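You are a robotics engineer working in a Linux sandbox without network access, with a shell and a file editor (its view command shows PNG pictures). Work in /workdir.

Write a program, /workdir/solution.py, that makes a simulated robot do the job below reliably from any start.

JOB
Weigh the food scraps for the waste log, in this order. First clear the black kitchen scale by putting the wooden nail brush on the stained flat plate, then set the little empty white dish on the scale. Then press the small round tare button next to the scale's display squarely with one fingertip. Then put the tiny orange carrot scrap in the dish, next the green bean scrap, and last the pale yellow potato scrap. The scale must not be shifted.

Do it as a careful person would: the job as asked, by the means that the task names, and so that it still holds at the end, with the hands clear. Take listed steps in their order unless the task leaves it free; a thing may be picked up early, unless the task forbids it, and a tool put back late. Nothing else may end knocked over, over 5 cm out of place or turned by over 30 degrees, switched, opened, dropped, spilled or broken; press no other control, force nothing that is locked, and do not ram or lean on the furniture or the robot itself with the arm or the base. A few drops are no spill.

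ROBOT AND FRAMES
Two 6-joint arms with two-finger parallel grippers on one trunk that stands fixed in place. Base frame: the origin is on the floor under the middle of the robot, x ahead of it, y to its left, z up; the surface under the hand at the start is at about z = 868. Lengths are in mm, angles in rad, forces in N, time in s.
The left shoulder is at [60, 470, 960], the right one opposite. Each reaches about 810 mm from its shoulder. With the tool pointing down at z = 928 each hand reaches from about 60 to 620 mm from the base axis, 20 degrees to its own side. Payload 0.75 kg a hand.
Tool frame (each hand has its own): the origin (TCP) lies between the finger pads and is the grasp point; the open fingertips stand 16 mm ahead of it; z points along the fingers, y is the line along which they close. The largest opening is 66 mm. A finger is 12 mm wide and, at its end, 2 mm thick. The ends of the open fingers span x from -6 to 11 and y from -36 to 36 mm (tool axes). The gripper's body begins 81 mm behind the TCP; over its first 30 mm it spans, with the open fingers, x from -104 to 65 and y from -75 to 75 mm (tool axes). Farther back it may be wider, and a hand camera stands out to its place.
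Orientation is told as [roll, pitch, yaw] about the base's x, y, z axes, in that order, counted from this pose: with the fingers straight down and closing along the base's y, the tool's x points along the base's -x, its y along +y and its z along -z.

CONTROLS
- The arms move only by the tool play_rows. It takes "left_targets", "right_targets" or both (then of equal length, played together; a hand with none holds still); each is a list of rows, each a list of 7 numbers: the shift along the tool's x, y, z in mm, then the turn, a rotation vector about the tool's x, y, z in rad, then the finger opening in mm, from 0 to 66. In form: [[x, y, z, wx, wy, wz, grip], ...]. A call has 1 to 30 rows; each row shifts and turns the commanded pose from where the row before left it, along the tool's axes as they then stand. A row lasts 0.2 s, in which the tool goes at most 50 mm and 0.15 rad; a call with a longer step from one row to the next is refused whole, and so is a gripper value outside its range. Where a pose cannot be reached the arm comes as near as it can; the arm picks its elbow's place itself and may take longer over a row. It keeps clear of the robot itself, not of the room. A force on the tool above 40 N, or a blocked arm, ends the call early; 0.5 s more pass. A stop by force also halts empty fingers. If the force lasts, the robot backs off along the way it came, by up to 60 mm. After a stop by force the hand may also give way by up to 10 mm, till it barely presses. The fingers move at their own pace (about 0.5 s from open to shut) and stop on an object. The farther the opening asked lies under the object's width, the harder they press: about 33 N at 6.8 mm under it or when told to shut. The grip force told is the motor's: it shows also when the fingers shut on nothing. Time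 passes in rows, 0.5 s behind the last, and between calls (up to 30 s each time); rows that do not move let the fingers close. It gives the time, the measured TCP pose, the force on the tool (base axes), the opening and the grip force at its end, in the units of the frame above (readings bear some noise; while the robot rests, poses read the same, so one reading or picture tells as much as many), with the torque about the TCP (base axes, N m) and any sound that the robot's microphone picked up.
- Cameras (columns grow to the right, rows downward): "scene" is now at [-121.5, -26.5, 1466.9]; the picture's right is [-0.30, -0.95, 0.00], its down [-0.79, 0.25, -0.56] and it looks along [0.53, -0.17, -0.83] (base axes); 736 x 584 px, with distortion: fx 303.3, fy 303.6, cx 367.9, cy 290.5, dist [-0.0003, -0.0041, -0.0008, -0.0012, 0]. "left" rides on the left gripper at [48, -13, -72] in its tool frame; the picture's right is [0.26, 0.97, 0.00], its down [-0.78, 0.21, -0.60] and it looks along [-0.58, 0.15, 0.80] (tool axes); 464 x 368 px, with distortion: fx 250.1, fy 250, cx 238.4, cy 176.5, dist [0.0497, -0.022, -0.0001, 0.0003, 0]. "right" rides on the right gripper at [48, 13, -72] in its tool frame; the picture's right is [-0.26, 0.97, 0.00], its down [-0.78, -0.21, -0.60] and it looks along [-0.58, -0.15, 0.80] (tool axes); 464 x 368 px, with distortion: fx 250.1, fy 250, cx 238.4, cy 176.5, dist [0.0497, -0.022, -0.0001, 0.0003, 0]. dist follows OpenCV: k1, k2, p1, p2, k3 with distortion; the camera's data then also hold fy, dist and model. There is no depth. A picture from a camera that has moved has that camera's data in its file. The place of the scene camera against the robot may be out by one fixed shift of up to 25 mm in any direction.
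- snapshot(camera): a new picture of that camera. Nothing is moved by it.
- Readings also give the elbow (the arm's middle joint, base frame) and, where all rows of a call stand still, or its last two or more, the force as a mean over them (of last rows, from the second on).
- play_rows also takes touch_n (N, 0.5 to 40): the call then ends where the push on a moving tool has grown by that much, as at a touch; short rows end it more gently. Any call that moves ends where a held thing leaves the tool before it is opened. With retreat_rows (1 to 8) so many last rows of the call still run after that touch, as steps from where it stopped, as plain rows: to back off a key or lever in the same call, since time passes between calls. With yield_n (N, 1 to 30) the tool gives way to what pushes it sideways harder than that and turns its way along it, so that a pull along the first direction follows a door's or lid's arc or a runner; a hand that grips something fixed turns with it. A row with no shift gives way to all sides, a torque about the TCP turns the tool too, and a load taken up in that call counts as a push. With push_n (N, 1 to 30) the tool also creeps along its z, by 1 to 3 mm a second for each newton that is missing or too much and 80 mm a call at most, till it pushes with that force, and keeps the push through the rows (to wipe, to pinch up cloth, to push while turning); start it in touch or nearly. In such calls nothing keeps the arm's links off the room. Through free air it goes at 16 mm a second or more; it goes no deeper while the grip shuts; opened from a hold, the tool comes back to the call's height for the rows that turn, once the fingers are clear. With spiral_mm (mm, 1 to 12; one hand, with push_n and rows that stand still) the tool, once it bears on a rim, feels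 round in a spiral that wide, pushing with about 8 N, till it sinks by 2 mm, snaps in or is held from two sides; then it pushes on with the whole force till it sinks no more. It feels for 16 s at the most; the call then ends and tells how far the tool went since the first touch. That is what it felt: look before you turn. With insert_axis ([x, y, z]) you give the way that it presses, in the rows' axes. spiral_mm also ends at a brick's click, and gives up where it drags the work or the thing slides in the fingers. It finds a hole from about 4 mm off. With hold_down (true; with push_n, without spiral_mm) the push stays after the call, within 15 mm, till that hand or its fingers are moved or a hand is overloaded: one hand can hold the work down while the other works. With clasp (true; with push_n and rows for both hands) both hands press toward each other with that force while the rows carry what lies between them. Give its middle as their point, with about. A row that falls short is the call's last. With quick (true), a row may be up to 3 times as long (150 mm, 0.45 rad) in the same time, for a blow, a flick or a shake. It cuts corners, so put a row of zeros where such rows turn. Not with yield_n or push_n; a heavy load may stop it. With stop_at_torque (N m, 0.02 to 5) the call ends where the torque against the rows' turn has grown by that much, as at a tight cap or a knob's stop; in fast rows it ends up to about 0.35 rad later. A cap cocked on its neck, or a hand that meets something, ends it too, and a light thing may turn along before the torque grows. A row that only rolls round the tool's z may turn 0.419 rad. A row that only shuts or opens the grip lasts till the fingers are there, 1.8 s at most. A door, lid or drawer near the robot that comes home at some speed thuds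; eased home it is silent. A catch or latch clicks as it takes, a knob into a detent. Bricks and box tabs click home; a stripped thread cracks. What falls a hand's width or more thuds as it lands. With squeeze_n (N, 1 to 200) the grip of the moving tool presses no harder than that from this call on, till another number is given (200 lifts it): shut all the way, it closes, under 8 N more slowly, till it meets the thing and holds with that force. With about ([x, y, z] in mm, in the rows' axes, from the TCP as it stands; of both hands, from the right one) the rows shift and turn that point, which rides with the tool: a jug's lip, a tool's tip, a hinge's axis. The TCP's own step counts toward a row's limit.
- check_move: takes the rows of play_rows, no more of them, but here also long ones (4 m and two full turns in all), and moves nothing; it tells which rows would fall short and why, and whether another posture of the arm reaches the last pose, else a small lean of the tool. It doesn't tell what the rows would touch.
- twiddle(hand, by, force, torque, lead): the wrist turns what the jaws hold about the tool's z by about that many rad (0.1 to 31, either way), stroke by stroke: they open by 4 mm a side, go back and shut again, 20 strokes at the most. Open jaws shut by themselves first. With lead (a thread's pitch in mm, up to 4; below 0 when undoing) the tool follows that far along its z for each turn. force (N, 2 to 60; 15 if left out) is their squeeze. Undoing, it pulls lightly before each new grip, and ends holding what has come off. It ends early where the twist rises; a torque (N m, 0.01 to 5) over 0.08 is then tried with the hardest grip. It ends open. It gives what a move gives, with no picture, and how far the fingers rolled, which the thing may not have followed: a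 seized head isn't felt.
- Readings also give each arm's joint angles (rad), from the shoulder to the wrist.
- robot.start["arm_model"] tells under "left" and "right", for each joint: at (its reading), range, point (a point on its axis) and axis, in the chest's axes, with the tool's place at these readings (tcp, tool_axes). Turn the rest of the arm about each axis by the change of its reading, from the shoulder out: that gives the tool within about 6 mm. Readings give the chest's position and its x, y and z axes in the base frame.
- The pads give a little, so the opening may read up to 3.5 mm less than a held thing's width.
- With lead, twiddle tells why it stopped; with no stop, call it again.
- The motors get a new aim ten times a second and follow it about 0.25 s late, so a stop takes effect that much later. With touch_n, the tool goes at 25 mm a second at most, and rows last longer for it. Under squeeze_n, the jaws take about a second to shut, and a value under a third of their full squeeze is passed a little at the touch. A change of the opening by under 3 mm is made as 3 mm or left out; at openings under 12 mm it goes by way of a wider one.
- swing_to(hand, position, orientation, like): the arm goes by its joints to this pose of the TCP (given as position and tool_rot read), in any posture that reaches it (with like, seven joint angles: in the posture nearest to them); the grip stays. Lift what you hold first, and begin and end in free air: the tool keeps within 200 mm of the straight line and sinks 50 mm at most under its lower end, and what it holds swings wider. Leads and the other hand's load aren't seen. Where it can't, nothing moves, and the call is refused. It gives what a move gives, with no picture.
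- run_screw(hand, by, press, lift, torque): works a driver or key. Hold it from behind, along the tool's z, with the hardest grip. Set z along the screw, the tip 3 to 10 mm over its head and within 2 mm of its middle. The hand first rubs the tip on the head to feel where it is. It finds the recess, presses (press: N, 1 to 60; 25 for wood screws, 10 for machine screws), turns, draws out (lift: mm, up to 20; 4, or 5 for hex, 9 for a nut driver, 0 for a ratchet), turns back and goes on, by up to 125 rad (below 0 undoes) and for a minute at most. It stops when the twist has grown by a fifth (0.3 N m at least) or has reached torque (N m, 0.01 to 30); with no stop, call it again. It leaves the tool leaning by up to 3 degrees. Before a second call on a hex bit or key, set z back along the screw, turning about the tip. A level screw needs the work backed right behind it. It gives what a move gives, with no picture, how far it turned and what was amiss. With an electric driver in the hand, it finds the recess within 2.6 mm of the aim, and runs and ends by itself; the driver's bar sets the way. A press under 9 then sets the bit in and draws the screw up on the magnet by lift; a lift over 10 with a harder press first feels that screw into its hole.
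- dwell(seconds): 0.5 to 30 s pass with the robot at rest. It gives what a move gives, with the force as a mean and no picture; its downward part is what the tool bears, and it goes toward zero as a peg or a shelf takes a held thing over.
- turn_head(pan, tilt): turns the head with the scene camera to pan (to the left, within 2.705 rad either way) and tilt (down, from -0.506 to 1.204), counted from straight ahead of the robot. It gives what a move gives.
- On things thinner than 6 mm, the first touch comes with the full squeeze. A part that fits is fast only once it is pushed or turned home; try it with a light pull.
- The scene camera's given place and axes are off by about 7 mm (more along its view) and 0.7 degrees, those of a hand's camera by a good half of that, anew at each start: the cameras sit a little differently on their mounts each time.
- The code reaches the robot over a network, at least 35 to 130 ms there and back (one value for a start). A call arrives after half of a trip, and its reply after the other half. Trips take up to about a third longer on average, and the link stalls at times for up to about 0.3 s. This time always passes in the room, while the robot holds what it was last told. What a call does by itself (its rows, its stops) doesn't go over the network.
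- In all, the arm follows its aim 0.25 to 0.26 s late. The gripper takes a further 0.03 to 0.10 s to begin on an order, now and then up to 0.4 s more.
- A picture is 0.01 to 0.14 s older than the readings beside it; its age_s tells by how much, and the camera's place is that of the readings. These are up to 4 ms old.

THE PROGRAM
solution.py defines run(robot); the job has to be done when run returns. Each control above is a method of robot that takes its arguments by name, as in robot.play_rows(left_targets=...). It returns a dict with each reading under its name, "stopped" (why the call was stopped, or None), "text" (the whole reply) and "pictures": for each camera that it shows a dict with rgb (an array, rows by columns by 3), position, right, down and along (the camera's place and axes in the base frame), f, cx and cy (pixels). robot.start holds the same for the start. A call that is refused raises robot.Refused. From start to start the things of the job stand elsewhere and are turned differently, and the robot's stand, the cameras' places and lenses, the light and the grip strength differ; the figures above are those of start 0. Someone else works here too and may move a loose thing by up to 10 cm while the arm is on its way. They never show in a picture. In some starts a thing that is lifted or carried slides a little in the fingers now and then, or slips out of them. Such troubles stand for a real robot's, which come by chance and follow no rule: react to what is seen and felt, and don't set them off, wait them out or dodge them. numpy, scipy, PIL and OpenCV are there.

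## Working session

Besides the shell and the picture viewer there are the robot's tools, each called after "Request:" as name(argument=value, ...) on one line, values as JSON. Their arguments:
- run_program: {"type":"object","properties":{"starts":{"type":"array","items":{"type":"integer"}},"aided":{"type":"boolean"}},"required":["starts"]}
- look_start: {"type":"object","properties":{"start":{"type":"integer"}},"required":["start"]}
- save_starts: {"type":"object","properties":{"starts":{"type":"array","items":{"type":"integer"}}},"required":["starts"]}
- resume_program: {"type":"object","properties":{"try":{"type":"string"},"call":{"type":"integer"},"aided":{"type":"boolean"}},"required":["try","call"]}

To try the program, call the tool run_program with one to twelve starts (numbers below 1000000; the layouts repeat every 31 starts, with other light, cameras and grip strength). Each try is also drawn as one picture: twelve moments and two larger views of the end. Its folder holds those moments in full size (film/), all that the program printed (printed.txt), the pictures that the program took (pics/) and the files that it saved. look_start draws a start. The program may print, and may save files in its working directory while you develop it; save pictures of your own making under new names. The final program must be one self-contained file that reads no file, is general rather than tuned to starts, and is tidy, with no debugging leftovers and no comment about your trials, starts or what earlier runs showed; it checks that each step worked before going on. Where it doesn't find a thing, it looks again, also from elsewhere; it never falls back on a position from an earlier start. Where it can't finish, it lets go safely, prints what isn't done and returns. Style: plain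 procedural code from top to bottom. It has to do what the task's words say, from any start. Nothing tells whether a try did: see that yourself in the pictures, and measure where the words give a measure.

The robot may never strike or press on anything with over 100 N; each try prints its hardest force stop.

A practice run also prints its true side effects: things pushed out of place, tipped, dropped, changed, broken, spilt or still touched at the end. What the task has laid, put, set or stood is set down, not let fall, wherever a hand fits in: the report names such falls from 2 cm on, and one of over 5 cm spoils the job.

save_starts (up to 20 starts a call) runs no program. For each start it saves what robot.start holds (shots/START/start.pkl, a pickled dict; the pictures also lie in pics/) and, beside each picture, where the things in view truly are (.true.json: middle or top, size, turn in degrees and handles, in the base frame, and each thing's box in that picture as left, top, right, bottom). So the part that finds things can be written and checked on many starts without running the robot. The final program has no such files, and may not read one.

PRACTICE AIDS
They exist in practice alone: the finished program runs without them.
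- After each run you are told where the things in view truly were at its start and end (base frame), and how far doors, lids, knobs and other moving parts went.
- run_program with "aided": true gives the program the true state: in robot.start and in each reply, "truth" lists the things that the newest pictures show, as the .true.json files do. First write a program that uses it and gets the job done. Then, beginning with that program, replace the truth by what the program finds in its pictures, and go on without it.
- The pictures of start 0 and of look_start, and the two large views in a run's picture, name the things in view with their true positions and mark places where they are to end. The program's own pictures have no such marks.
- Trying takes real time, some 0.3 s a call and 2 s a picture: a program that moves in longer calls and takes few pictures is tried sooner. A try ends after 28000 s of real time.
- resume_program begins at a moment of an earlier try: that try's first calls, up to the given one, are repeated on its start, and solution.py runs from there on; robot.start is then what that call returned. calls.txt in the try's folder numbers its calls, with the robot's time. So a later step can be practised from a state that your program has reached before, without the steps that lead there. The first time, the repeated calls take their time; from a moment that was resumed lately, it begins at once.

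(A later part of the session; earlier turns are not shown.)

```bash
cd /workdir && cat src/e_rest.py
```

```text
# ---------------------------------------------------------------- the tare button

def fingertip_pose(place, yaw, height):
    """The upright tool's pose that has its left fingertip, the jaws open, so far over the button."""
    axes = tool_axes(yaw)
    return at_height(place, BUTTON_TOP + height) - axes @ (TIP + [0, OPEN / 2 + 1, 0]), axes


def reads_zero(job, arm):
    """Whether the display shows a single digit, as against the dish's three; None if it is not legible."""
    middle = on_scale(job, DISPLAY_PLACE)
    for height, back, turned in ((85, 5, 0.0), (110, 25, 0.5), (110, -15, -0.5), (130, 0, 1.0)):
        width = text_width(look_from(arm, middle, height, back, job.scale.yaw + turned), middle, job.scale.yaw)
        log('text', width)  #DBG
        if width is not None:
            return width < 0.58 * DISPLAY_SIZE[1]
    return None


def press_button(job, arm, yaw, firmness):
    """Steers one fingertip over the button by sight, then presses it straight down."""
    place = on_scale(job, BUTTON_PLACE)
    if not travel(arm, *fingertip_pose(place, yaw, 65)):
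        return False
    for height in (30, 11):
        place = find_button(hand_view(arm), place, job.scale.yaw)
        log('button', place is not None and err('kitchen scale tare button', place))  #DBG
        if place is None or not move(arm, *fingertip_pose(place, yaw, height), 12.0):
            return False
    touch = fingertip_pose(place, yaw, 0)[0]
    log('button off', tool_pose(arm)[0] - touch)  #DBG
    met = distance(tool_pose(arm)[0], touch) < 4 and feel_down(arm, touch[2] + 6, touch[2] - 14)
    if met:
        play(arm, [(arm.aim[0] - firmness * UP, arm.aim[1])] * 2)
    log('pressed', tool_pose(arm)[0] - touch, arm.push)  #DBG
    hand_view(arm); log('button now', TRUE['now'].get('kitchen scale tare button', {}).get('now'))  #DBG
    move(arm, *fingertip_pose(place, yaw, 45), 10.0)
    return met


def tare(job):
    """Presses the button till the display shows zero with the dish found still in its place."""
    firmness = 2.0
    for turned in (0.0, 0.0, -0.4, 0.3, -0.8, 0.0, -0.4):
        arm = nearest_arm(job, on_scale(job, BUTTON_PLACE))
        make_room(job, arm)
        set_jaws(arm, OPEN)
        pressed = press_button(job, arm, job.scale.yaw + turned, firmness)
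        zero = pressed and reads_zero(job, arm)
        if set_dish(job):
            centre_dish(job)
            continue
        if zero:
            return
        firmness += 2.5 if pressed else 0.0
        register(job, arm)
    raise Trouble("the display does not show zero")


# ---------------------------------------------------------------- the scraps go in the dish

SCRAP_JAWS, RELEASE_JAWS, SCRAP_SQUEEZE = 28.0, 22.0, 4.0
SPOT_BEARINGS = {"carrot": np.pi / 3, "bean": -np.pi / 3, "potato": np.pi}


def plan_pinch(job, arm, scrap, others, failed):
    """The best way for this arm to pinch the scrap: upright, in reach, in sight, clear, and unlike the failed ways.

    An oval shoots out of jaws that meet it askew, so they close squarely on its sides, or else on its ends.
    """
    posts = [plate_post(job), (job.dish.place, DISH_RADIUS, job.dish.foot + DISH_HEIGHT),
             *((other.place, SCRAP_RADIUS, other.foot + 3 * SCRAP_MIDDLE) for other in others)]
    sight_line = np.linspace(TIP + [12, 0, -8], arm.mount[0] + [8, 0, 0], 10)
    points = np.vstack([hand_points(SCRAP_JAWS), sight_line])
    way, margin = outward(arm, scrap.place), 4 + len(failed) // 2 % 3
    plans = []
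    for quarter in range(4):
        for askew in np.radians([0, 8, -8, 18, -18, 30, -30, 45]):
            roll = wrap(scrap.yaw + quarter * np.pi / 2 + askew - way)
            for slant in np.radians([0, 10, 20, 28, 35, 42, -10, -20, -28, -35] if abs(roll) < 2.1 else []):
                position, axes = pinch_pose(scrap.place, scrap.foot, way + roll, slant)
                reach = spare_reach(arm, position + 45 * UP, axes)
                room = clearance(job, position, axes, points, posts, scale=scrap.foot < SCALE_TOP)
                repeats = sum(abs(wrap(way + roll - old.yaw)) < 0.45 and abs(slant - old.slant) < 0.2 for old in failed)
                merit = (min(reach, 0) * 5 + min(reach, 40) * 0.1 + min(room, margin) * 8 + min(room, 12) - 5 * repeats
                         - 55 * abs(askew) - 6 * (quarter % 2) - 25 * abs(slant) - 30 * slant ** 2 - 1.5 * abs(roll))
                plans.append(SimpleNamespace(yaw=way + roll, slant=slant, reach=reach, room=room, merit=merit))
    return max(plans, key=lambda plan: plan.merit)


def plan_release(job, arm, kind):
    """The scrap's own spot in the dish, counted from the dish's middle, and the tool's best slant there."""
    wall = [(job.dish.place + (DISH_RADIUS - 8) * heading(angle), 8.0, job.dish.foot + DISH_HEIGHT)
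            for angle in np.linspace(0, 2 * np.pi, 28, endpoint=False)]
    spot = 16 * heading(outward(nearest_arm(job, job.dish.place), job.dish.place) + SPOT_BEARINGS[kind])
    yaw = outward(arm, job.dish.place)
    plans = []
    for slant in np.radians([0, 10, 20, 28, 35, 40, 45]):
        position, axes = pinch_pose(job.dish.place + spot, job.dish.foot + DISH_FLOOR, yaw, slant)
        reach = spare_reach(arm, position + 35 * UP, axes)
        room = clearance(job, position, axes, hand_points(RELEASE_JAWS), wall, scale=False)
        merit = min(reach, 0) * 5 + min(reach, 40) * 0.1 + min(room, 4) * 6 + min(room, 12) - 20 * slant
        plans.append(SimpleNamespace(spot=spot, yaw=yaw, slant=slant, reach=reach, room=room, merit=merit))
    return max(plans, key=lambda plan: plan.merit)


def in_dish(job, scrap):
    """Whether the scrap lies in the dish; from the side, one under the rim would look the same."""
    inside = DISH_RADIUS - (10 if scrap.foot > SCALE_TOP else 25)
    return scrap.steeply_seen and distance(scrap.place, job.dish.place) < inside


def plan_scrap(job, scrap, arms, others, failed):
    plans = [SimpleNamespace(arm=arm, kind=scrap.kind, pinch=plan_pinch(job, arm, scrap, others, failed),
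                             release=plan_release(job, arm, scrap.kind), drift=np.zeros(2)) for arm in arms]
    plan = max(plans, key=lambda plan: plan.pinch.merit + plan.release.merit)
    if min(plan.pinch.reach, plan.release.reach) < -25:
        raise Trouble(f"the {scrap.kind} scrap is out of reach")
    return plan


def tips_height(arm):
    position, axes = tool_pose(arm)
    return position[2] + (TIP_ENDS @ axes[2]).min()


def straddle_scrap(job, plan, scrap):
    """Closes in on the scrap by sight and feels for the top it lies on; returns the scrap as then seen.

    How far the soft arm drifts aside on the way down is kept in the plan, so a next try aims off by it.
    """
    arm, yaw, slant = plan.arm, plan.pinch.yaw, plan.pinch.slant
    position, axes = pinch_pose(scrap.place, scrap.foot, yaw, slant)
    if not travel(arm, position + 13 * UP - 62 * axes[:, 2], axes):
        return None
    for back in (20, 0):
        view = hand_view(arm)
        seen = spot_scrap(job, view, plan.kind, scrap.place, 32)
        log('scrap seen', back, seen and (err(plan.kind + ' scrap', seen.place), seen.size, seen.hue, seen.strength))  #DBG
        if seen is None or (back and abs(wrap(seen.yaw - scrap.yaw, np.pi)) > 0.5):
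            return None
        position, axes = pinch_pose(seen.place - plan.drift, seen.foot, yaw, slant)
        if not move(arm, position + 13 * UP - back * axes[:, 2], axes, 12.0):
            return None
    if not feel_down(arm, position[2] + 8, position[2] - 14):
        return None
    height_fix = (seen.foot - tips_height(arm)) * UP
    log('z fix', height_fix[2], arm.shift[2])  #DBG
    ease_off(arm)
    if height_fix[2] < -11:
        return None
    arm.shift = arm.shift + height_fix
    plan.drift = np.clip((tool_pose(arm)[0] - position)[:2], -4, 4)
    return spot_scrap(job, corrected(view, np.zeros(3), height_fix), plan.kind, seen.place, 32)


def take_scrap(job, plan, scrap):
    """Pinches the scrap gently once it lies between the fingertips; tells whether it is held.

    A slanted view is only as true as the height is known, so in a tight place the tips first land short.
    """
    arm, yaw, slant = plan.arm, plan.pinch.yaw, plan.pinch.slant
    if plan.pinch.room < 12 and slant > 0.3:
        plan.drift = 30 * slant * heading(yaw)
    set_jaws(arm, SCRAP_JAWS)
    for leeway in (2.2, 2.2, 2.4, 2.8, 3.2):
        scrap = straddle_scrap(job, plan, scrap)
        close_up = scrap and spot_scrap(job, hand_view(arm), plan.kind, scrap.place, 25)
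        if close_up is None:
            return False
        along, across = (spin((pinch_pose(seen.place, seen.foot, yaw, slant)[0] - tool_pose(arm)[0])[:2], -yaw)
                         for seen in (scrap, close_up))
        log('off', along, across, close_up.size)  #DBG
        if abs(along[0]) < leeway and abs(across[1]) < 1.6 * leeway:
            set_jaws(arm, 0.0, SCRAP_SQUEEZE)
            log('pinch', arm.width); hand_view(arm)  #DBG
            return 4 < arm.width < 20
        rise(arm, tool_pose(arm)[0][2] + 16, 12.0)
    return False


def way_to_dish(job, plan):
    """Poses that take the scrap low over the dish's rim, after a higher stretch if the timer is in the way."""
    arm, release = plan.arm, plan.release
    z = job.dish.foot + DISH_HEIGHT + 15
    position, axes = tool_pose(arm)
    start = position + (z - tips_height(arm)) * UP, axes
    end = pinch_pose(job.dish.place + release.spot, z, release.yaw, release.slant)
    path = [pose_between(arm, start, end, share) for share in np.linspace(0, 1, 21)]
    tight = [k for k, pose in enumerate(path[:-1]) if clearance(job, *pose, hand_points(SCRAP_JAWS)) < 15]
    if not tight:
        return [end]
    position, axes = path[tight[-1] + 1]
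    return [(position + 14 * UP, axes), (position, axes), end]


def dish_below(job, arm):
    """The dish as seen from close over it, where a small error in height changes its size a lot."""
    view = hand_view(arm)
    fits = [find_outline(view, DISH, job.dish.foot + higher, job.dish.place, 30, lean_doubt=0.012,
                         height_doubt=6.0, share=0.15) for higher in (-10, -5, 0, 5)]
    return max(filter(None, fits), key=lambda fit: fit.share * fit.quality, default=None)


def put_scrap(job, plan):
    """Carries the scrap over the dish, checks by sight where the dish is, and sets the scrap down in it."""
    arm, release = plan.arm, plan.release
    taken_at, taken_axes = tool_pose(arm)
    log('way', [p[0] for p in way_to_dish(job, plan)])  #DBG
    if all(carry(arm, *pose, 25.0) for pose in way_to_dish(job, plan)):
        dish = dish_below(job, arm) or spot_dish(job, scene_view(job))
        log('dish under', dish and (dish.place - job.dish.place, dish.share, dish.foot - dish.shift[2]))  #DBG
        if dish is not None and distance(dish.place, job.dish.place) < 25:
            position, axes = pinch_pose(dish.place + release.spot, job.dish.foot + DISH_FLOOR,
                                        release.yaw, release.slant)
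            if move(arm, position + 12 * UP, axes, 8.0):
                set_down(arm, position[2], 10)
                log('release at', tool_pose(arm)[0] - position, arm.width, 'spot', release.spot); hand_view(arm)  #DBG
                return
    if holds(arm) and carry(arm, taken_at + (TIMER_HEIGHT + 14) * UP, taken_axes, 25.0):
        set_down(arm, taken_at[2], 10)


def uncover(job, scrap):
    """Slides the dish off a scrap that has fallen under its rim, if so; tells whether it did."""
    way = bearing(job.dish.place - scrap.place)
    off_middle = (job.dish.place - on_scale(job, PAN_PLACE)) @ heading(way)
    shift = min(DISH_RADIUS + 26 - distance(job.dish.place, scrap.place), ON_PAN - 14 - off_middle)
    if shift < 8:
        return False
    slide_dish(job, way, shift)
    return True


def scraps_around(job, arm, place):
    """The scraps near a place as the hand's camera shows them; close by the scale, it is sighted with them."""
    if beyond_scale(job, place) > 30:
        return spot_scraps(job, look_from(arm, place, 125, 0), place, 120)
    yaw = outward(arm, place) + np.clip(wrap(bearing(job.dish.place - place) - outward(arm, place)), -1.6, 1.6)
    view = look_from(arm, place, 160, 0, yaw)
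    fit = fit_scale(job, view, 0.015, 2.0)
    log('tie', fit and (fit.share, fit.shift, np.degrees(fit.lean)))  #DBG
    if fit is not None:
        pixel = project(view, at_height(place, SCALE_TOP))
        view = corrected(view, fit.lean, fit.shift)
        arm.shift = arm.shift + at_height(on_plane(view, pixel, SCALE_TOP) - place, 0)
    return spot_scraps(job, view, place, 120)


def missing_from_dish(job, arm, kinds):
    """Those of these scraps that the hand's camera does not show in the dish, from either of two places."""
    make_room(job, arm)
    for height, back, turned in ((150, 28, 0.5), (120, 20, 1.0)):
        view = look_from(arm, job.dish.place, height, back, turned * outward(arm, job.dish.place))
        inside = [scrap.kind for scrap in spot_scraps(job, view, job.dish.place, DISH_RADIUS) if in_dish(job, scrap)]
        log('in dish', inside)  #DBG
        kinds = [kind for kind in kinds if kind not in inside]
        if not kinds:
            break
    return kinds


def weigh_scrap(job, kind):
    """Gets one scrap into the dish. Glare can falsify colours from afar, so only a close look settles its kind."""
    scrap, failed, mistaken = None, [], []
    for _ in range(14):
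        set_dish(job)
        scrap = search(job, lambda view: spot_scrap(job, view, kind, mistaken=mistaken), kind + " scrap",
                       scrap and scrap.place)
        log('scraps', kind, err(kind + ' scrap', scrap.place), scrap.strength, np.degrees(scrap.yaw))  #DBG
        if in_dish(job, scrap):
            if not missing_from_dish(job, nearest_arm(job, job.dish.place), [kind]):
                break
            mistaken.append(scrap.place)
            continue
        if uncover(job, scrap):
            continue
        arm = plan_scrap(job, scrap, job.arms, [], failed).arm
        make_room(job, arm)
        nearby = scraps_around(job, arm, scrap.place)
        log('nearby', [(s.kind, err(s.kind + ' scrap', s.place), round(float(np.degrees(s.yaw)))) for s in nearby])  #DBG
        if all(seen.kind != kind for seen in nearby) and any(distance(seen.place, scrap.place) < 20 for seen in nearby):
            mistaken.append(scrap.place)
            continue
        scrap = next((seen for seen in nearby if seen.kind == kind), scrap)
        plan = plan_scrap(job, scrap, [arm], [seen for seen in nearby if seen is not scrap], failed)
        log('scrap plan', plan.arm.hand, np.degrees([plan.pinch.yaw, scrap.yaw, plan.pinch.slant, plan.release.slant]), 'reach', plan.pinch.reach, plan.release.reach, 'room', plan.pinch.room, plan.release.room)  #DBG
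        taken = take_scrap(job, plan, scrap)
        if taken:
            put_scrap(job, plan)
        failed = [] if taken else failed + [plan.pinch]
        set_jaws(arm, RELEASE_JAWS if taken else SCRAP_JAWS)
        rise(arm, TRAVEL_Z, 12.0)
        if taken and not missing_from_dish(job, arm, [kind]):
            break
    else:
        raise Trouble(f"the {kind} scrap does not get into the dish")
    centre_dish(job)


# ---------------------------------------------------------------- the whole job

def get_ready(job):
    for arm in job.arms:
        park(arm)
    map_scale(job)
    for arm in job.arms:
        calibrate_camera(job, arm)
        register(job, arm)
        park(arm)


def check_all(job):
    """Goes over the result once more and mends what no longer holds."""
    clear_scale(job)
    for kind in missing_from_dish(job, nearest_arm(job, job.dish.place), list(SCRAP_HUES)):
        weigh_scrap(job, kind)


def withdraw(arm):
    """Sets down whatever the hand still holds, and takes it clear."""
    try:
        if holds(arm):
            if feel_down(arm, SCALE_TOP + 60, COUNTER_Z, 2.5):
                ease_off(arm)
            let_go(arm, min(arm.width + 16, OPEN), 50.0)
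        park(arm)
    except arm.robot.Refused as refusal:
        print(f"The {arm.hand} arm could not be withdrawn: {refusal}")


def run(robot):
    job = SimpleNamespace(robot=robot, arms=[make_arm(robot, hand) for hand in ("left", "right")],
                          scene_shift=np.zeros(3), scale=None, plate=None, dish=None, timer=None)
    undone = ["brush on the plate", "dish on the scale", "tare",
              *(kind + " scrap in the dish" for kind in SCRAP_HUES), "last check"]
    try:
        get_ready(job)
        clear_scale(job)
        undone.pop(0)
        centre_dish(job)
        undone.pop(0)
        tare(job)
        undone.pop(0)
        for kind in SCRAP_HUES:
            weigh_scrap(job, kind)
            undone.pop(0)
        check_all(job)
        print("Done: the brush is on the plate, the scale is tared and the three scraps are in the dish.")
    except (Trouble, robot.Refused) as problem:
        print(f"Stopped: {problem}. Not done: {', '.join(undone)}.")
    for arm in job.arms:
        withdraw(arm)
    scene_view(job); log('END', str({k: (v.get('centre'), v.get('tilt')) for k, v in TRUE['now'].items()}), level=1)  #DBG
```

```bash
cd /workdir && cat sheet2.py && ls runs/039_start1056/pics | grep -v json | tail -14 && tail -15 runs/039_start1056/calls.txt | cut -c1-160
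```

```text
import sys,glob,json,numpy as np,cv2
def tiles_of(run,centre,size=125):
    tiles=[];last=-9
    for f in sorted(glob.glob(run+'/pics/*_scene.png'))[2:]:
        n=int(f.split('/')[-1][:3])
        if n-last==1: last=n; continue
        last=n
        c=json.load(open(f[:-4]+'.json'));im=cv2.imread(f)
        R=np.c_[c['right'],c['down'],c['along']]
        g=np.stack(np.meshgrid(np.linspace(330,-330,size*2),np.linspace(360,-160,int(size*2*520/660))),-1)
        P=np.dstack([centre[0]+g[...,1],centre[1]-60+g[...,0],np.full(g.shape[:2],880.)])
        L=(P-c['position'])@R
        px=(L[...,:2]/L[...,2:]*c['f']+[c['cx'],c['cy']]).astype(np.float32)
        t=cv2.remap(im,px,None,cv2.INTER_CUBIC)
        cv2.putText(t,run[-3:]+':'+str(n),(3,14),0,0.5,(0,0,255),1)
        tiles.append(t)
    return tiles
T=[];cols=7
for a in sys.argv[1:]:
    r,x,y=a.split(',')
    t=tiles_of('runs/'+r,(float(x),float(y)))
    while len(t)%cols: t.append(t[0]*0)
    T+=t
cv2.imwrite('v/a.png',np.vstack([np.hstack(T[i:i+cols]) for i in range(0,len(T),cols)]))
247_right.png
263_right.png
270_scene.png
271_scene.png
274_right.png
277_right.png
279_right.png
292_right.png
298_right.png
313_right.png
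316_scene.png
317_scene.png
318_scene.png
320_right.png
268 414.1 s play_rows
269 414.9 s play_rows
270 415.7 s play_rows
271 417.1 s play_rows
272 420.2 s play_rows
273 422.6 s play_rows
274 424.0 s play_rows
275 424.1 s snapshot
276 429.7 s play_rows
277 429.8 s snapshot
278 430.5 s snapshot
279 431.5 s snapshot
280 437.6 s play_rows
281 437.7 s snapshot
282 443.3 s play_rows
```

View /workdir/runs/039_start1056/pics/320_right.png

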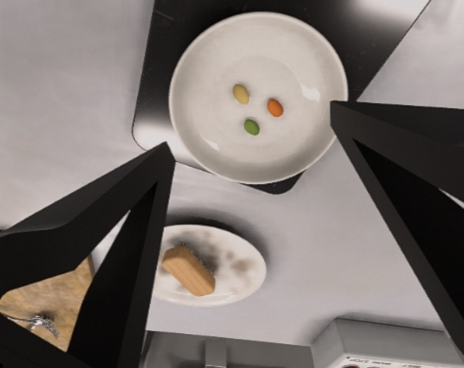

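```bash
cd /workdir && cat src/d_job.py
```

```text
# ---------------------------------------------------------------- the map of the counter

def on_scale(job, offset):
    return job.scale.place + spin(offset, job.scale.yaw)


def beyond_scale(job, places):
    """How far outside the scale's outline places lie; below 0 they are over it."""
    local = spin(np.asarray(places)[..., :2] - job.scale.place, -job.scale.yaw)
    return (np.abs(local) - [SCALE_LENGTH / 2, SCALE_WIDTH / 2]).max(axis=-1)


def foot_at(job, place):
    """The height of what a thing at this place would rest on."""
    if beyond_scale(job, place) < 1:
        return SCALE_TOP
    if job.plate is not None and distance(place, job.plate.place) < PLATE_RADIUS:
        return COUNTER_Z + PLATE_FLOOR
    return COUNTER_Z


def scene_view(job):
    picture = job.robot.snapshot(camera="scene")["pictures"]["scene"]
    keep(corrected(make_view(picture, *camera_pose(picture)), np.zeros(3), job.scene_shift), 'scene')  #DBG
    return corrected(make_view(picture, *camera_pose(picture)), np.zeros(3), job.scene_shift)


def map_scale(job):
    """Finds the scale, whose known size also corrects the scene camera's height."""
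    for pan, tilt in ((0.0, 0.9), (0.3, 0.8), (-0.3, 0.8), (0.0, 1.1)):
        job.robot.turn_head(pan=pan, tilt=tilt)
        view = scene_view(job)
        first = find_outline(view, SCALE, COUNTER_Z, WORK_MIDDLE, WORK_SPAN,
                             np.radians(np.arange(-60, 61, 3)), height_doubt=20.0)
        if first is not None:
            second = fit_outline(corrected(view, np.zeros(3), first.shift), SCALE, COUNTER_Z,
                                 first.place, first.yaw, 0.003, 20.0, (3, 2, 2))
            second.shift = second.shift + first.shift
            job.scale = max(first, second, key=lambda fit: fit.share)
            job.scene_shift = job.scale.shift
            log('scale', job.scale.place, np.degrees(job.scale.yaw), job.scale.shift[2], job.scale.quality)  #DBG
            anchor(job)  #DBG
            return
    raise Trouble("the scale was not found")


def refresh_map(job, view):
    """Follows the timer and the scale, and tells if the scale no longer stands where it did."""
    timer = find_timer(view)
    job.timer = job.timer if timer is None else timer
    scale = fit_outline(view, SCALE, COUNTER_Z, job.scale.place, job.scale.yaw, 0.003, 2.0, (3, 2, 2))
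    scale = find_outline(view, SCALE, COUNTER_Z, job.scale.place, 120,
                         job.scale.yaw + np.radians(np.arange(-30, 31, 3)), share=scale.share + 0.1) or scale
    if scale.share > 0.55 and distance(scale.place, job.scale.place) > 10:
        print(f"The scale has shifted by {distance(scale.place, job.scale.place):.0f} mm.")
        job.scale = scale


def look_from(arm, place, height, back, yaw=None, slant=0.0):
    """Brings the hand's camera over the counter so that it sees the place ahead of the fingertips."""
    yaw = 0.5 * outward(arm, place) if yaw is None else yaw
    axes = tool_axes(yaw, slant * heading(yaw))
    travel(arm, within_reach(arm, at_height(place[:2] - back * heading(yaw), COUNTER_Z + height), axes), axes)
    set_jaws(arm, OPEN)
    return hand_view(arm)


def calibrate_camera(job, arm):
    """Finds how the hand's camera sits on its mount, from the fingers against the bright counter."""
    side = np.sign(arm.shoulder[1])
    best = 0.0
    for ahead, aside, height in ((30, 230, 130), (90, 200, 110), (0, 290, 110), (120, 270, 150)):
        place = job.scale.place + [ahead, side * aside]
        travel(arm, within_reach(arm, at_height(place, COUNTER_Z + height), tool_axes(0.0)), tool_axes(0.0))
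        picture = arm.robot.snapshot(camera=arm.hand)["pictures"][arm.hand]
        view, quality = fit_mount(make_view(picture, *arm.told_mount), arm.width)
        log('mount', arm.hand, quality, view.position - arm.told_mount[0], np.degrees(turn_vector(view.axes @ arm.told_mount[1].T)))  #DBG
        if quality > best:
            best, arm.mount = quality, (view.position, view.axes)
        if best > 0.85:
            break
    if best < 0.5:
        raise Trouble(f"the {arm.hand} camera does not show its fingers clearly")


def adopt(arm, fit):
    """Takes over the lean and shift that an outline's fit has shown for this arm."""
    arm.lean = arm.lean + turn(-outward(arm, tool_pose(arm)[0]) * UP) @ fit.lean
    arm.shift = arm.shift + fit.shift
    log('adopt', arm.hand, 'q %.2f share %.2f' % (fit.quality, fit.share), 'lean', np.degrees(arm.lean), 'shift', arm.shift, 'vs truth', arm.shift + TRUE['offset'], 'dyaw', np.degrees(fit.yaw))  #DBG


def fit_scale(job, view, lean_doubt, height_doubt):
    """The fit whose lean and shift bring the scale in a hand's view onto the map, or None."""
    if job.dish is not None:
        rim = at_height(job.dish.place + circle_outline(DISH_RADIUS + 8)[0], job.dish.foot + DISH_HEIGHT)
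        cv2.fillConvexPoly(view.free, cv2.convexHull(np.round(project(view, rim)).astype(np.int32)), 0)
    fit = find_outline(view, SCALE, COUNTER_Z, job.scale.place, 70,
                       job.scale.yaw + np.radians(np.arange(-10, 11, 2)), lean_doubt, height_doubt)
    if fit is not None:
        twist, pivot = job.scale.yaw - fit.yaw, view.pivot[:2]
        fit.lean = turn_vector(turn(twist * UP) @ turn(fit.lean))
        fit.shift[:2] = job.scale.place - pivot - spin(fit.place - pivot, twist)
    return fit


def register(job, arm):
    """Ties the arm to the map by a look at the scale."""
    for height, back, turned in ((190, 75, 0.0), (160, 60, 0.5), (210, 100, -0.5), (170, 40, 1.0)):
        yaw = (0.5 + turned) * outward(arm, job.scale.place)
        fit = fit_scale(job, look_from(arm, job.scale.place, height, back, yaw), 0.06, 10.0)
        if fit is not None and fit.share > 0.4:
            adopt(arm, fit)
            return
    raise Trouble(f"the {arm.hand} camera does not find the scale")


def search(job, find, what, near=None):
    """Looks for a thing with the scene camera, then with the hands' cameras.

    These look near a likely place, at a slant under the dish's rim, and all over the counter.
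    """
    for arm in job.arms:
        park(arm)
    view = scene_view(job)
    refresh_map(job, view)
    found = find(view)
    sweep = [(np.array([ahead, job.scale.place[1] + aside]), 200, 50)
             for aside in (-230, 230, 0, -400, 400) for ahead in (400, 280, 520)]
    under_rim = [] if job.dish is None else [(job.dish.place - 140 * heading(yaw), 100, 0, yaw, 0.5)
                                             for yaw in (1.4, 0.6, 2.1, -1.4, -0.6, -2.1)]
    for place, *pose in ([] if near is None else [(near, 200, 50)]) + sweep[:1] + under_rim + sweep[1:]:
        if found is not None:
            break
        arm = nearest_arm(job, place)
        make_room(job, arm)
        found = find(look_from(arm, place, *pose))
    if found is None:
        raise Trouble(f"the {what} was not found")
    return found


def nearest_arm(job, place):
    return min(job.arms, key=lambda arm: distance(arm.shoulder, place))


def make_room(job, arm):
    for other in job.arms:
        if other is not arm:
            park(other)


def spot_plate(view):
    return find_outline(view, PLATE, COUNTER_Z, WORK_MIDDLE, WORK_SPAN, lean_doubt=0.004)


def spot_dish(job, view):
    """The dish, on the scale or else on the counter."""
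    dish = find_outline(view, DISH, SCALE_TOP, job.scale.place, 130, lean_doubt=0.004)
    if dish is not None and beyond_scale(job, dish.place) < 0:
        return dish
    return find_outline(view, DISH, COUNTER_Z, WORK_MIDDLE, WORK_SPAN, lean_doubt=0.004)


def spot_brush(job, view, middle=WORK_MIDDLE, span=WORK_SPAN):
    return find_brush(view, lambda place: foot_at(job, place), middle, span)


def spot_scraps(job, view, middle=WORK_MIDDLE, span=WORK_SPAN):
    """The scraps in a view, leaving out the plate with its stains."""
    def foot_behind(pixel):
        if distance(on_plane(view, pixel, job.dish.foot + DISH_HEIGHT), job.dish.place) < DISH_RADIUS - 3:
            return job.dish.foot + DISH_FLOOR
        return foot_at(job, on_plane(view, pixel, SCALE_TOP + SCRAP_MIDDLE))

    return [scrap for scrap in find_scraps(view, foot_behind, middle, span)
            if distance(scrap.place, job.plate.place) > PLATE_RADIUS]


def spot_scrap(job, view, kind, middle=WORK_MIDDLE, span=WORK_SPAN, mistaken=()):
    """The scrap of this kind, leaving out the places where something else was mistaken for it."""
    return next((scrap for scrap in spot_scraps(job, view, middle, span)
                 if scrap.kind == kind and all(distance(scrap.place, place) > 8 for place in mistaken)), None)


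# ---------------------------------------------------------------- room for the hand

def pinch_pose(place, z, yaw, slant):
    """The tool's pose that has this place between the very tips, their lowest point at z."""
    axes = tool_axes(yaw, slant * heading(yaw))
    position = at_height(place - (axes @ (TIP + [np.clip(15 * slant, -4.8, 6.3), 0, 0]))[:2], z)
    return position - (TIP_ENDS @ axes[2]).min() * UP, axes


def hand_points(opening):
    """Points on the fingers, the camera and the underside of the gripper's body, in tool axes."""
    points = []
    for back in np.arange(0, 81, 8.0):
        taper = min(back, 55)
        inner, outer = 0.1 * taper, 2.5 + 0.5 * taper
        front, rear = 9 + (0.2 * back if back < 36 else 19), -2 - 0.36 * taper
        for side in (-1, 1):
            points += [[x, side * (opening / 2 + y), TIP[2] - back]
                       for x in (rear, (rear + front) / 2, front) for y in (inner, (inner + outer) / 2, outer)]
    points += [[x, y, -62] for x in (36, 65) for y in (-25, 0, 25)]
    points += [[x, y, -81] for x in (-40, 0, 40) for y in np.linspace(-75, 75, 7)]
    points += [[x, y, -90] for x in (-104, -70) for y in (-25, 0, 25)]
    return np.array(points)


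def clearance(job, position, axes, points, posts=(), scale=True):
    """The gap between points of the hand at a pose and the scale, the timer and posts (place, radius, top)."""
    points = position + points @ axes.T
    posts = list(posts) + ([] if job.timer is None else [(job.timer, TIMER_RADIUS, COUNTER_Z + TIMER_HEIGHT)])
    beside = [(distance(points, place) - radius, top) for place, radius, top in posts]
    if scale:
        beside.append((beyond_scale(job, points), SCALE_TOP))
    return min((np.maximum(gap, points[:, 2] - top).min() for gap, top in beside), default=100.0)


def plate_post(job):
    return job.plate.place, PLATE_RADIUS, COUNTER_Z + PLATE_HEIGHT


# ---------------------------------------------------------------- the brush goes on the plate

def brush_grip(brush, yaw, slant, off_middle):
    """The tool's pose on the brush's back, slanted along its length so as to reach the far plate."""
    place = brush.place - off_middle * heading(yaw)
    return at_height(place, brush.foot + BRUSH_HEIGHT - 3), tool_axes(yaw, slant * heading(yaw))


def brush_on_plate(arm, plate, short):
    yaw = outward(arm, plate.place)
    return SimpleNamespace(place=plate.place - short * heading(yaw), yaw=yaw, foot=COUNTER_Z + PLATE_FLOOR)


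def plan_brush(job, brush):
    """The arm and the least slant with which both the brush and the plate are in reach."""
    for slant, off_middle, short in ([(angle, 4, 0) for angle in np.radians([15, 20, 25, 30, 35])]
                                     + [(np.radians(40), 8 + 2 * k, 3 * k) for k in range(6)]
                                     + [(np.radians(44), 20, 15 + 5 * k) for k in range(5)]):
        plans = []
        for arm in job.arms:
            way = outward(arm, brush.place)
            yaw = way + wrap(brush.yaw - way, np.pi)
            goal = brush_on_plate(arm, job.plate, short)
            poses = brush_grip(brush, yaw, slant, off_middle), brush_grip(goal, goal.yaw, slant, off_middle)
            spare = min(spare_reach(arm, position + 30 * UP, axes) for position, axes in poses)
            plans.append(SimpleNamespace(arm=arm, yaw=yaw, slant=slant, off_middle=off_middle, spare=spare))
        plan = max(plans, key=lambda plan: plan.spare)
        if plan.spare > 0:
            return plan
    raise Trouble("the brush or the plate is out of reach")


def take_brush(job, plan, brush):
    """Closes in on the brush by sight and grips its back; tells whether it is held."""
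    arm = plan.arm
    set_jaws(arm, OPEN)
    position, axes = brush_grip(brush, plan.yaw, plan.slant, plan.off_middle)
    if not travel(arm, position - 85 * axes[:, 2], axes):
        return False
    for back, span in ((45, 55), (0, 25)):
        seen = spot_brush(job, hand_view(arm), brush.place, 60)
        log('brush seen', seen and (err('nail brush', seen.place), np.degrees(seen.yaw), seen.foot, seen.overlap))  #DBG
        if seen is None or distance(seen.place, brush.place) > span or abs(wrap(seen.yaw - plan.yaw, np.pi)) > 0.35:
            return False
        brush = seen
        position, axes = brush_grip(brush, plan.yaw + wrap(brush.yaw - plan.yaw, np.pi), plan.slant, plan.off_middle)
        if not move(arm, position - back * axes[:, 2], axes, 15.0):
            return False
    hand_view(arm)  #DBG
    set_jaws(arm, 0.0, 25.0)
    log('brush grip', arm.width, tool_pose(arm)[0] - position)  #DBG
    plan.grip_height = tool_pose(arm)[0][2] - brush.foot
    return BRUSH_WIDTH - 8 < arm.width < BRUSH_WIDTH + 6


def put_brush(job, plan):
    """Carries the brush over the plate, following the plate if it has been moved, and sets it down."""
    arm = plan.arm
    for _ in range(3):
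        goal = brush_on_plate(arm, job.plate, 0)
        position, axes = brush_grip(goal, goal.yaw, plan.slant, plan.off_middle)
        if not carry(arm, at_height(position, SCALE_TOP + 26 + plan.grip_height), axes, 20.0):
            break
        plate = spot_plate(scene_view(job))
        log('plate again', plate and (plate.place - job.plate.place, plate.share, plate.quality))  #DBG
        if plate is None or distance(plate.place, job.plate.place) < 15:
            break
        job.plate = plate
    hand_view(arm)  #DBG
    if holds(arm):
        set_down(arm, foot_at(job, tool_pose(arm)[0][:2]) + plan.grip_height, 25)
    hand_view(arm)  #DBG


def clear_scale(job):
    for _ in range(8):
        job.plate = search(job, spot_plate, "plate")
        brush = search(job, lambda view: spot_brush(job, view), "brush")
        log('plate', err('used plate', job.plate.place), 'brush', err('nail brush', brush.place), 'apart', distance(brush.place, job.plate.place))  #DBG
        if distance(brush.place, job.plate.place) < 55:
            return
        plan = plan_brush(job, brush)
        log('brush plan', plan.arm.hand, np.degrees([plan.yaw, plan.slant]), plan.off_middle, plan.spare)  #DBG
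        make_room(job, plan.arm)
        if take_brush(job, plan, brush):
            put_brush(job, plan)
        let_go(plan.arm, OPEN, 60.0)
    raise Trouble("the brush does not stay on the plate")


# ---------------------------------------------------------------- the dish goes on the scale

DISH_WALL_SLANT = np.radians(27)
DISH_JAWS = 34.0
CENTRED, ON_PAN = 20.0, 66.0


def dish_grip(place, foot, way, hand_side):
    """The tool's pose astride the dish's wall, pointing down the wall and along the direction way."""
    axes = tool_axes(way + hand_side * np.pi / 2, DISH_WALL_SLANT * heading(way))
    rim = at_height(place - (DISH_RADIUS - 1.5) * heading(way), foot + DISH_HEIGHT)
    return rim - axes @ [TIP[0], 0, 2], axes


def plan_dish(job, dish):
    """The arm, and the side of the rim, with the most reach and room to spare."""
    pan = on_scale(job, PAN_PLACE)
    plans = []
    for arm in job.arms:
        side = np.sign(arm.shoulder[1])
        position, axes = dish_grip(pan, SCALE_TOP, outward(arm, pan), side)
        spare = spare_reach(arm, position + 20 * UP, axes)
        for swing in np.radians([0, 20, -20, 40, -40, 60, -60]):
            way = outward(arm, dish.place) + swing
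            position, axes = dish_grip(dish.place, dish.foot, way, side)
            room = clearance(job, position, axes, hand_points(DISH_JAWS), [plate_post(job)])
            reach = min(spare, spare_reach(arm, position + 45 * UP, axes))
            plans.append(SimpleNamespace(arm=arm, way=way, side=side, reach=reach,
                                         merit=min(reach, 30) + 3 * min(room, 12) - 5 * abs(swing) + 0.02 * reach))
    plan = max(plans, key=lambda plan: plan.merit)
    if plan.reach < -20:
        raise Trouble("the dish or the scale is out of reach")
    return plan


def take_dish(plan, dish):
    """Closes in on the dish by sight and grips its wall; tells whether it is held."""
    arm = plan.arm
    set_jaws(arm, DISH_JAWS)
    position, axes = dish_grip(dish.place, dish.foot, plan.way, plan.side)
    if not travel(arm, position - 110 * axes[:, 2] + 25 * axes[:, 0], axes):
        return False
    seen = find_outline(hand_view(arm), DISH, dish.foot, dish.place, 50, lean_doubt=0.03, height_doubt=6.0)
    log('dish seen', seen and (err('tablet dish', seen.place), seen.share))  #DBG
    if seen is None or distance(seen.place, dish.place) > 48:
        return False
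    dish = seen
    adopt(arm, dish)
    position, axes = dish_grip(dish.place, dish.foot, plan.way, plan.side)
    if not move(arm, position - 40 * axes[:, 2], axes, 12.0):
        return False
    seen = find_outline(hand_view(arm), DISH, dish.foot, dish.place, 50, lean_doubt=0.008, share=0.17)
    log('dish still', seen and (seen.place - dish.place, seen.share))  #DBG
    if seen is None or distance(seen.place, dish.place) > 11:
        return False
    if not move(arm, position - 5 * axes[:, 2], axes, 12.0) or feel_down(arm, position[2], position[2] + 1):
        return False
    hand_view(arm)  #DBG
    set_jaws(arm, 0.0)
    log('dish grip', arm.width, (tool_pose(arm)[0] - position) @ axes)  #DBG
    plan.hold = (tool_pose(arm)[0] - at_height(dish.place, dish.foot), axes)
    return holds(arm) and arm.width < 14


def put_dish(job, plan):
    arm, (offset, axes) = plan.arm, plan.hold
    pan = on_scale(job, PAN_PLACE)
    swing = turn(wrap(outward(arm, pan) - plan.way) * UP)
    carry(arm, at_height(pan, SCALE_TOP + 32) + swing @ offset, swing @ axes, 18.0)
    hand_view(arm); scene_view(job); log('dish carried', TRUE['now'].get('tablet dish'))  #DBG
    if holds(arm):
        over_scale = distance(tool_pose(arm)[0] - swing @ offset, pan) < SCALE_LENGTH / 2
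        set_down(arm, (SCALE_TOP if over_scale else COUNTER_Z) + offset[2], 3)
    hand_view(arm); log('dish set', TRUE['now'].get('tablet dish'))  #DBG


def set_dish(job):
    """Sees to it that the dish stands on the scale's pan; tells whether it had to act."""
    for attempt in range(8):
        job.dish = search(job, lambda view: spot_dish(job, view), "dish", job.dish and job.dish.place)
        log('dish', err('tablet dish', job.dish.place), job.dish.foot, 'off pan', distance(job.dish.place, on_scale(job, PAN_PLACE)))  #DBG
        if distance(job.dish.place, on_scale(job, PAN_PLACE)) < ON_PAN:
            return attempt > 0
        plan = plan_dish(job, job.dish)
        log('dish plan', plan.arm.hand, np.degrees(plan.way), plan.reach)  #DBG
        make_room(job, plan.arm)
        if take_dish(plan, job.dish):
            put_dish(job, plan)
        let_go(plan.arm, 22.0, 50.0)
    raise Trouble("the dish does not stay on the scale")


def slide_dish(job, way, shift):
    """Pushes the dish over the scale with the two open fingertips."""
    plans = []
    for arm in job.arms:
        yaw = outward(arm, job.dish.place) + wrap(way - outward(arm, job.dish.place), np.pi)
        for slant in np.radians([20, 32]):
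            places = (job.dish.place + (along + 2 - DISH_RADIUS) * heading(way) for along in (-18, shift))
            start, end = (pinch_pose(place, SCALE_TOP + 15, yaw, slant) for place in places)
            reach = min(spare_reach(arm, *start), spare_reach(arm, *end))
            merit = min(reach, 30) + 0.01 * reach - 20 * slant
            plans.append(SimpleNamespace(arm=arm, start=start, end=end, merit=merit))
    plan = max(plans, key=lambda plan: plan.merit)
    log('uncover', plan.arm.hand, np.degrees(way), shift, plan.merit)  #DBG
    arm, (position, axes) = plan.arm, plan.start
    make_room(job, arm)
    felt_height = arm.shift[2]
    register(job, arm)
    arm.shift[2] = felt_height
    if travel(arm, position + 35 * UP, axes) and move(arm, position, axes, 10.0):
        hand_view(plan.arm)  #DBG
        move(arm, *plan.end, 5.0)
        hand_view(plan.arm)  #DBG
    move(arm, position + 8 * UP, axes, 10.0)


def centre_dish(job):
    """Sets the dish on the pan, and slides it to the middle if it stands away from there."""
    for _ in range(5):
        set_dish(job)
        back = on_scale(job, PAN_PLACE) - job.dish.place
        if np.linalg.norm(back) < CENTRED:
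            return
        slide_dish(job, bearing(back), np.linalg.norm(back) - 5)
    raise Trouble("the dish does not stay in the middle of the scale")
```

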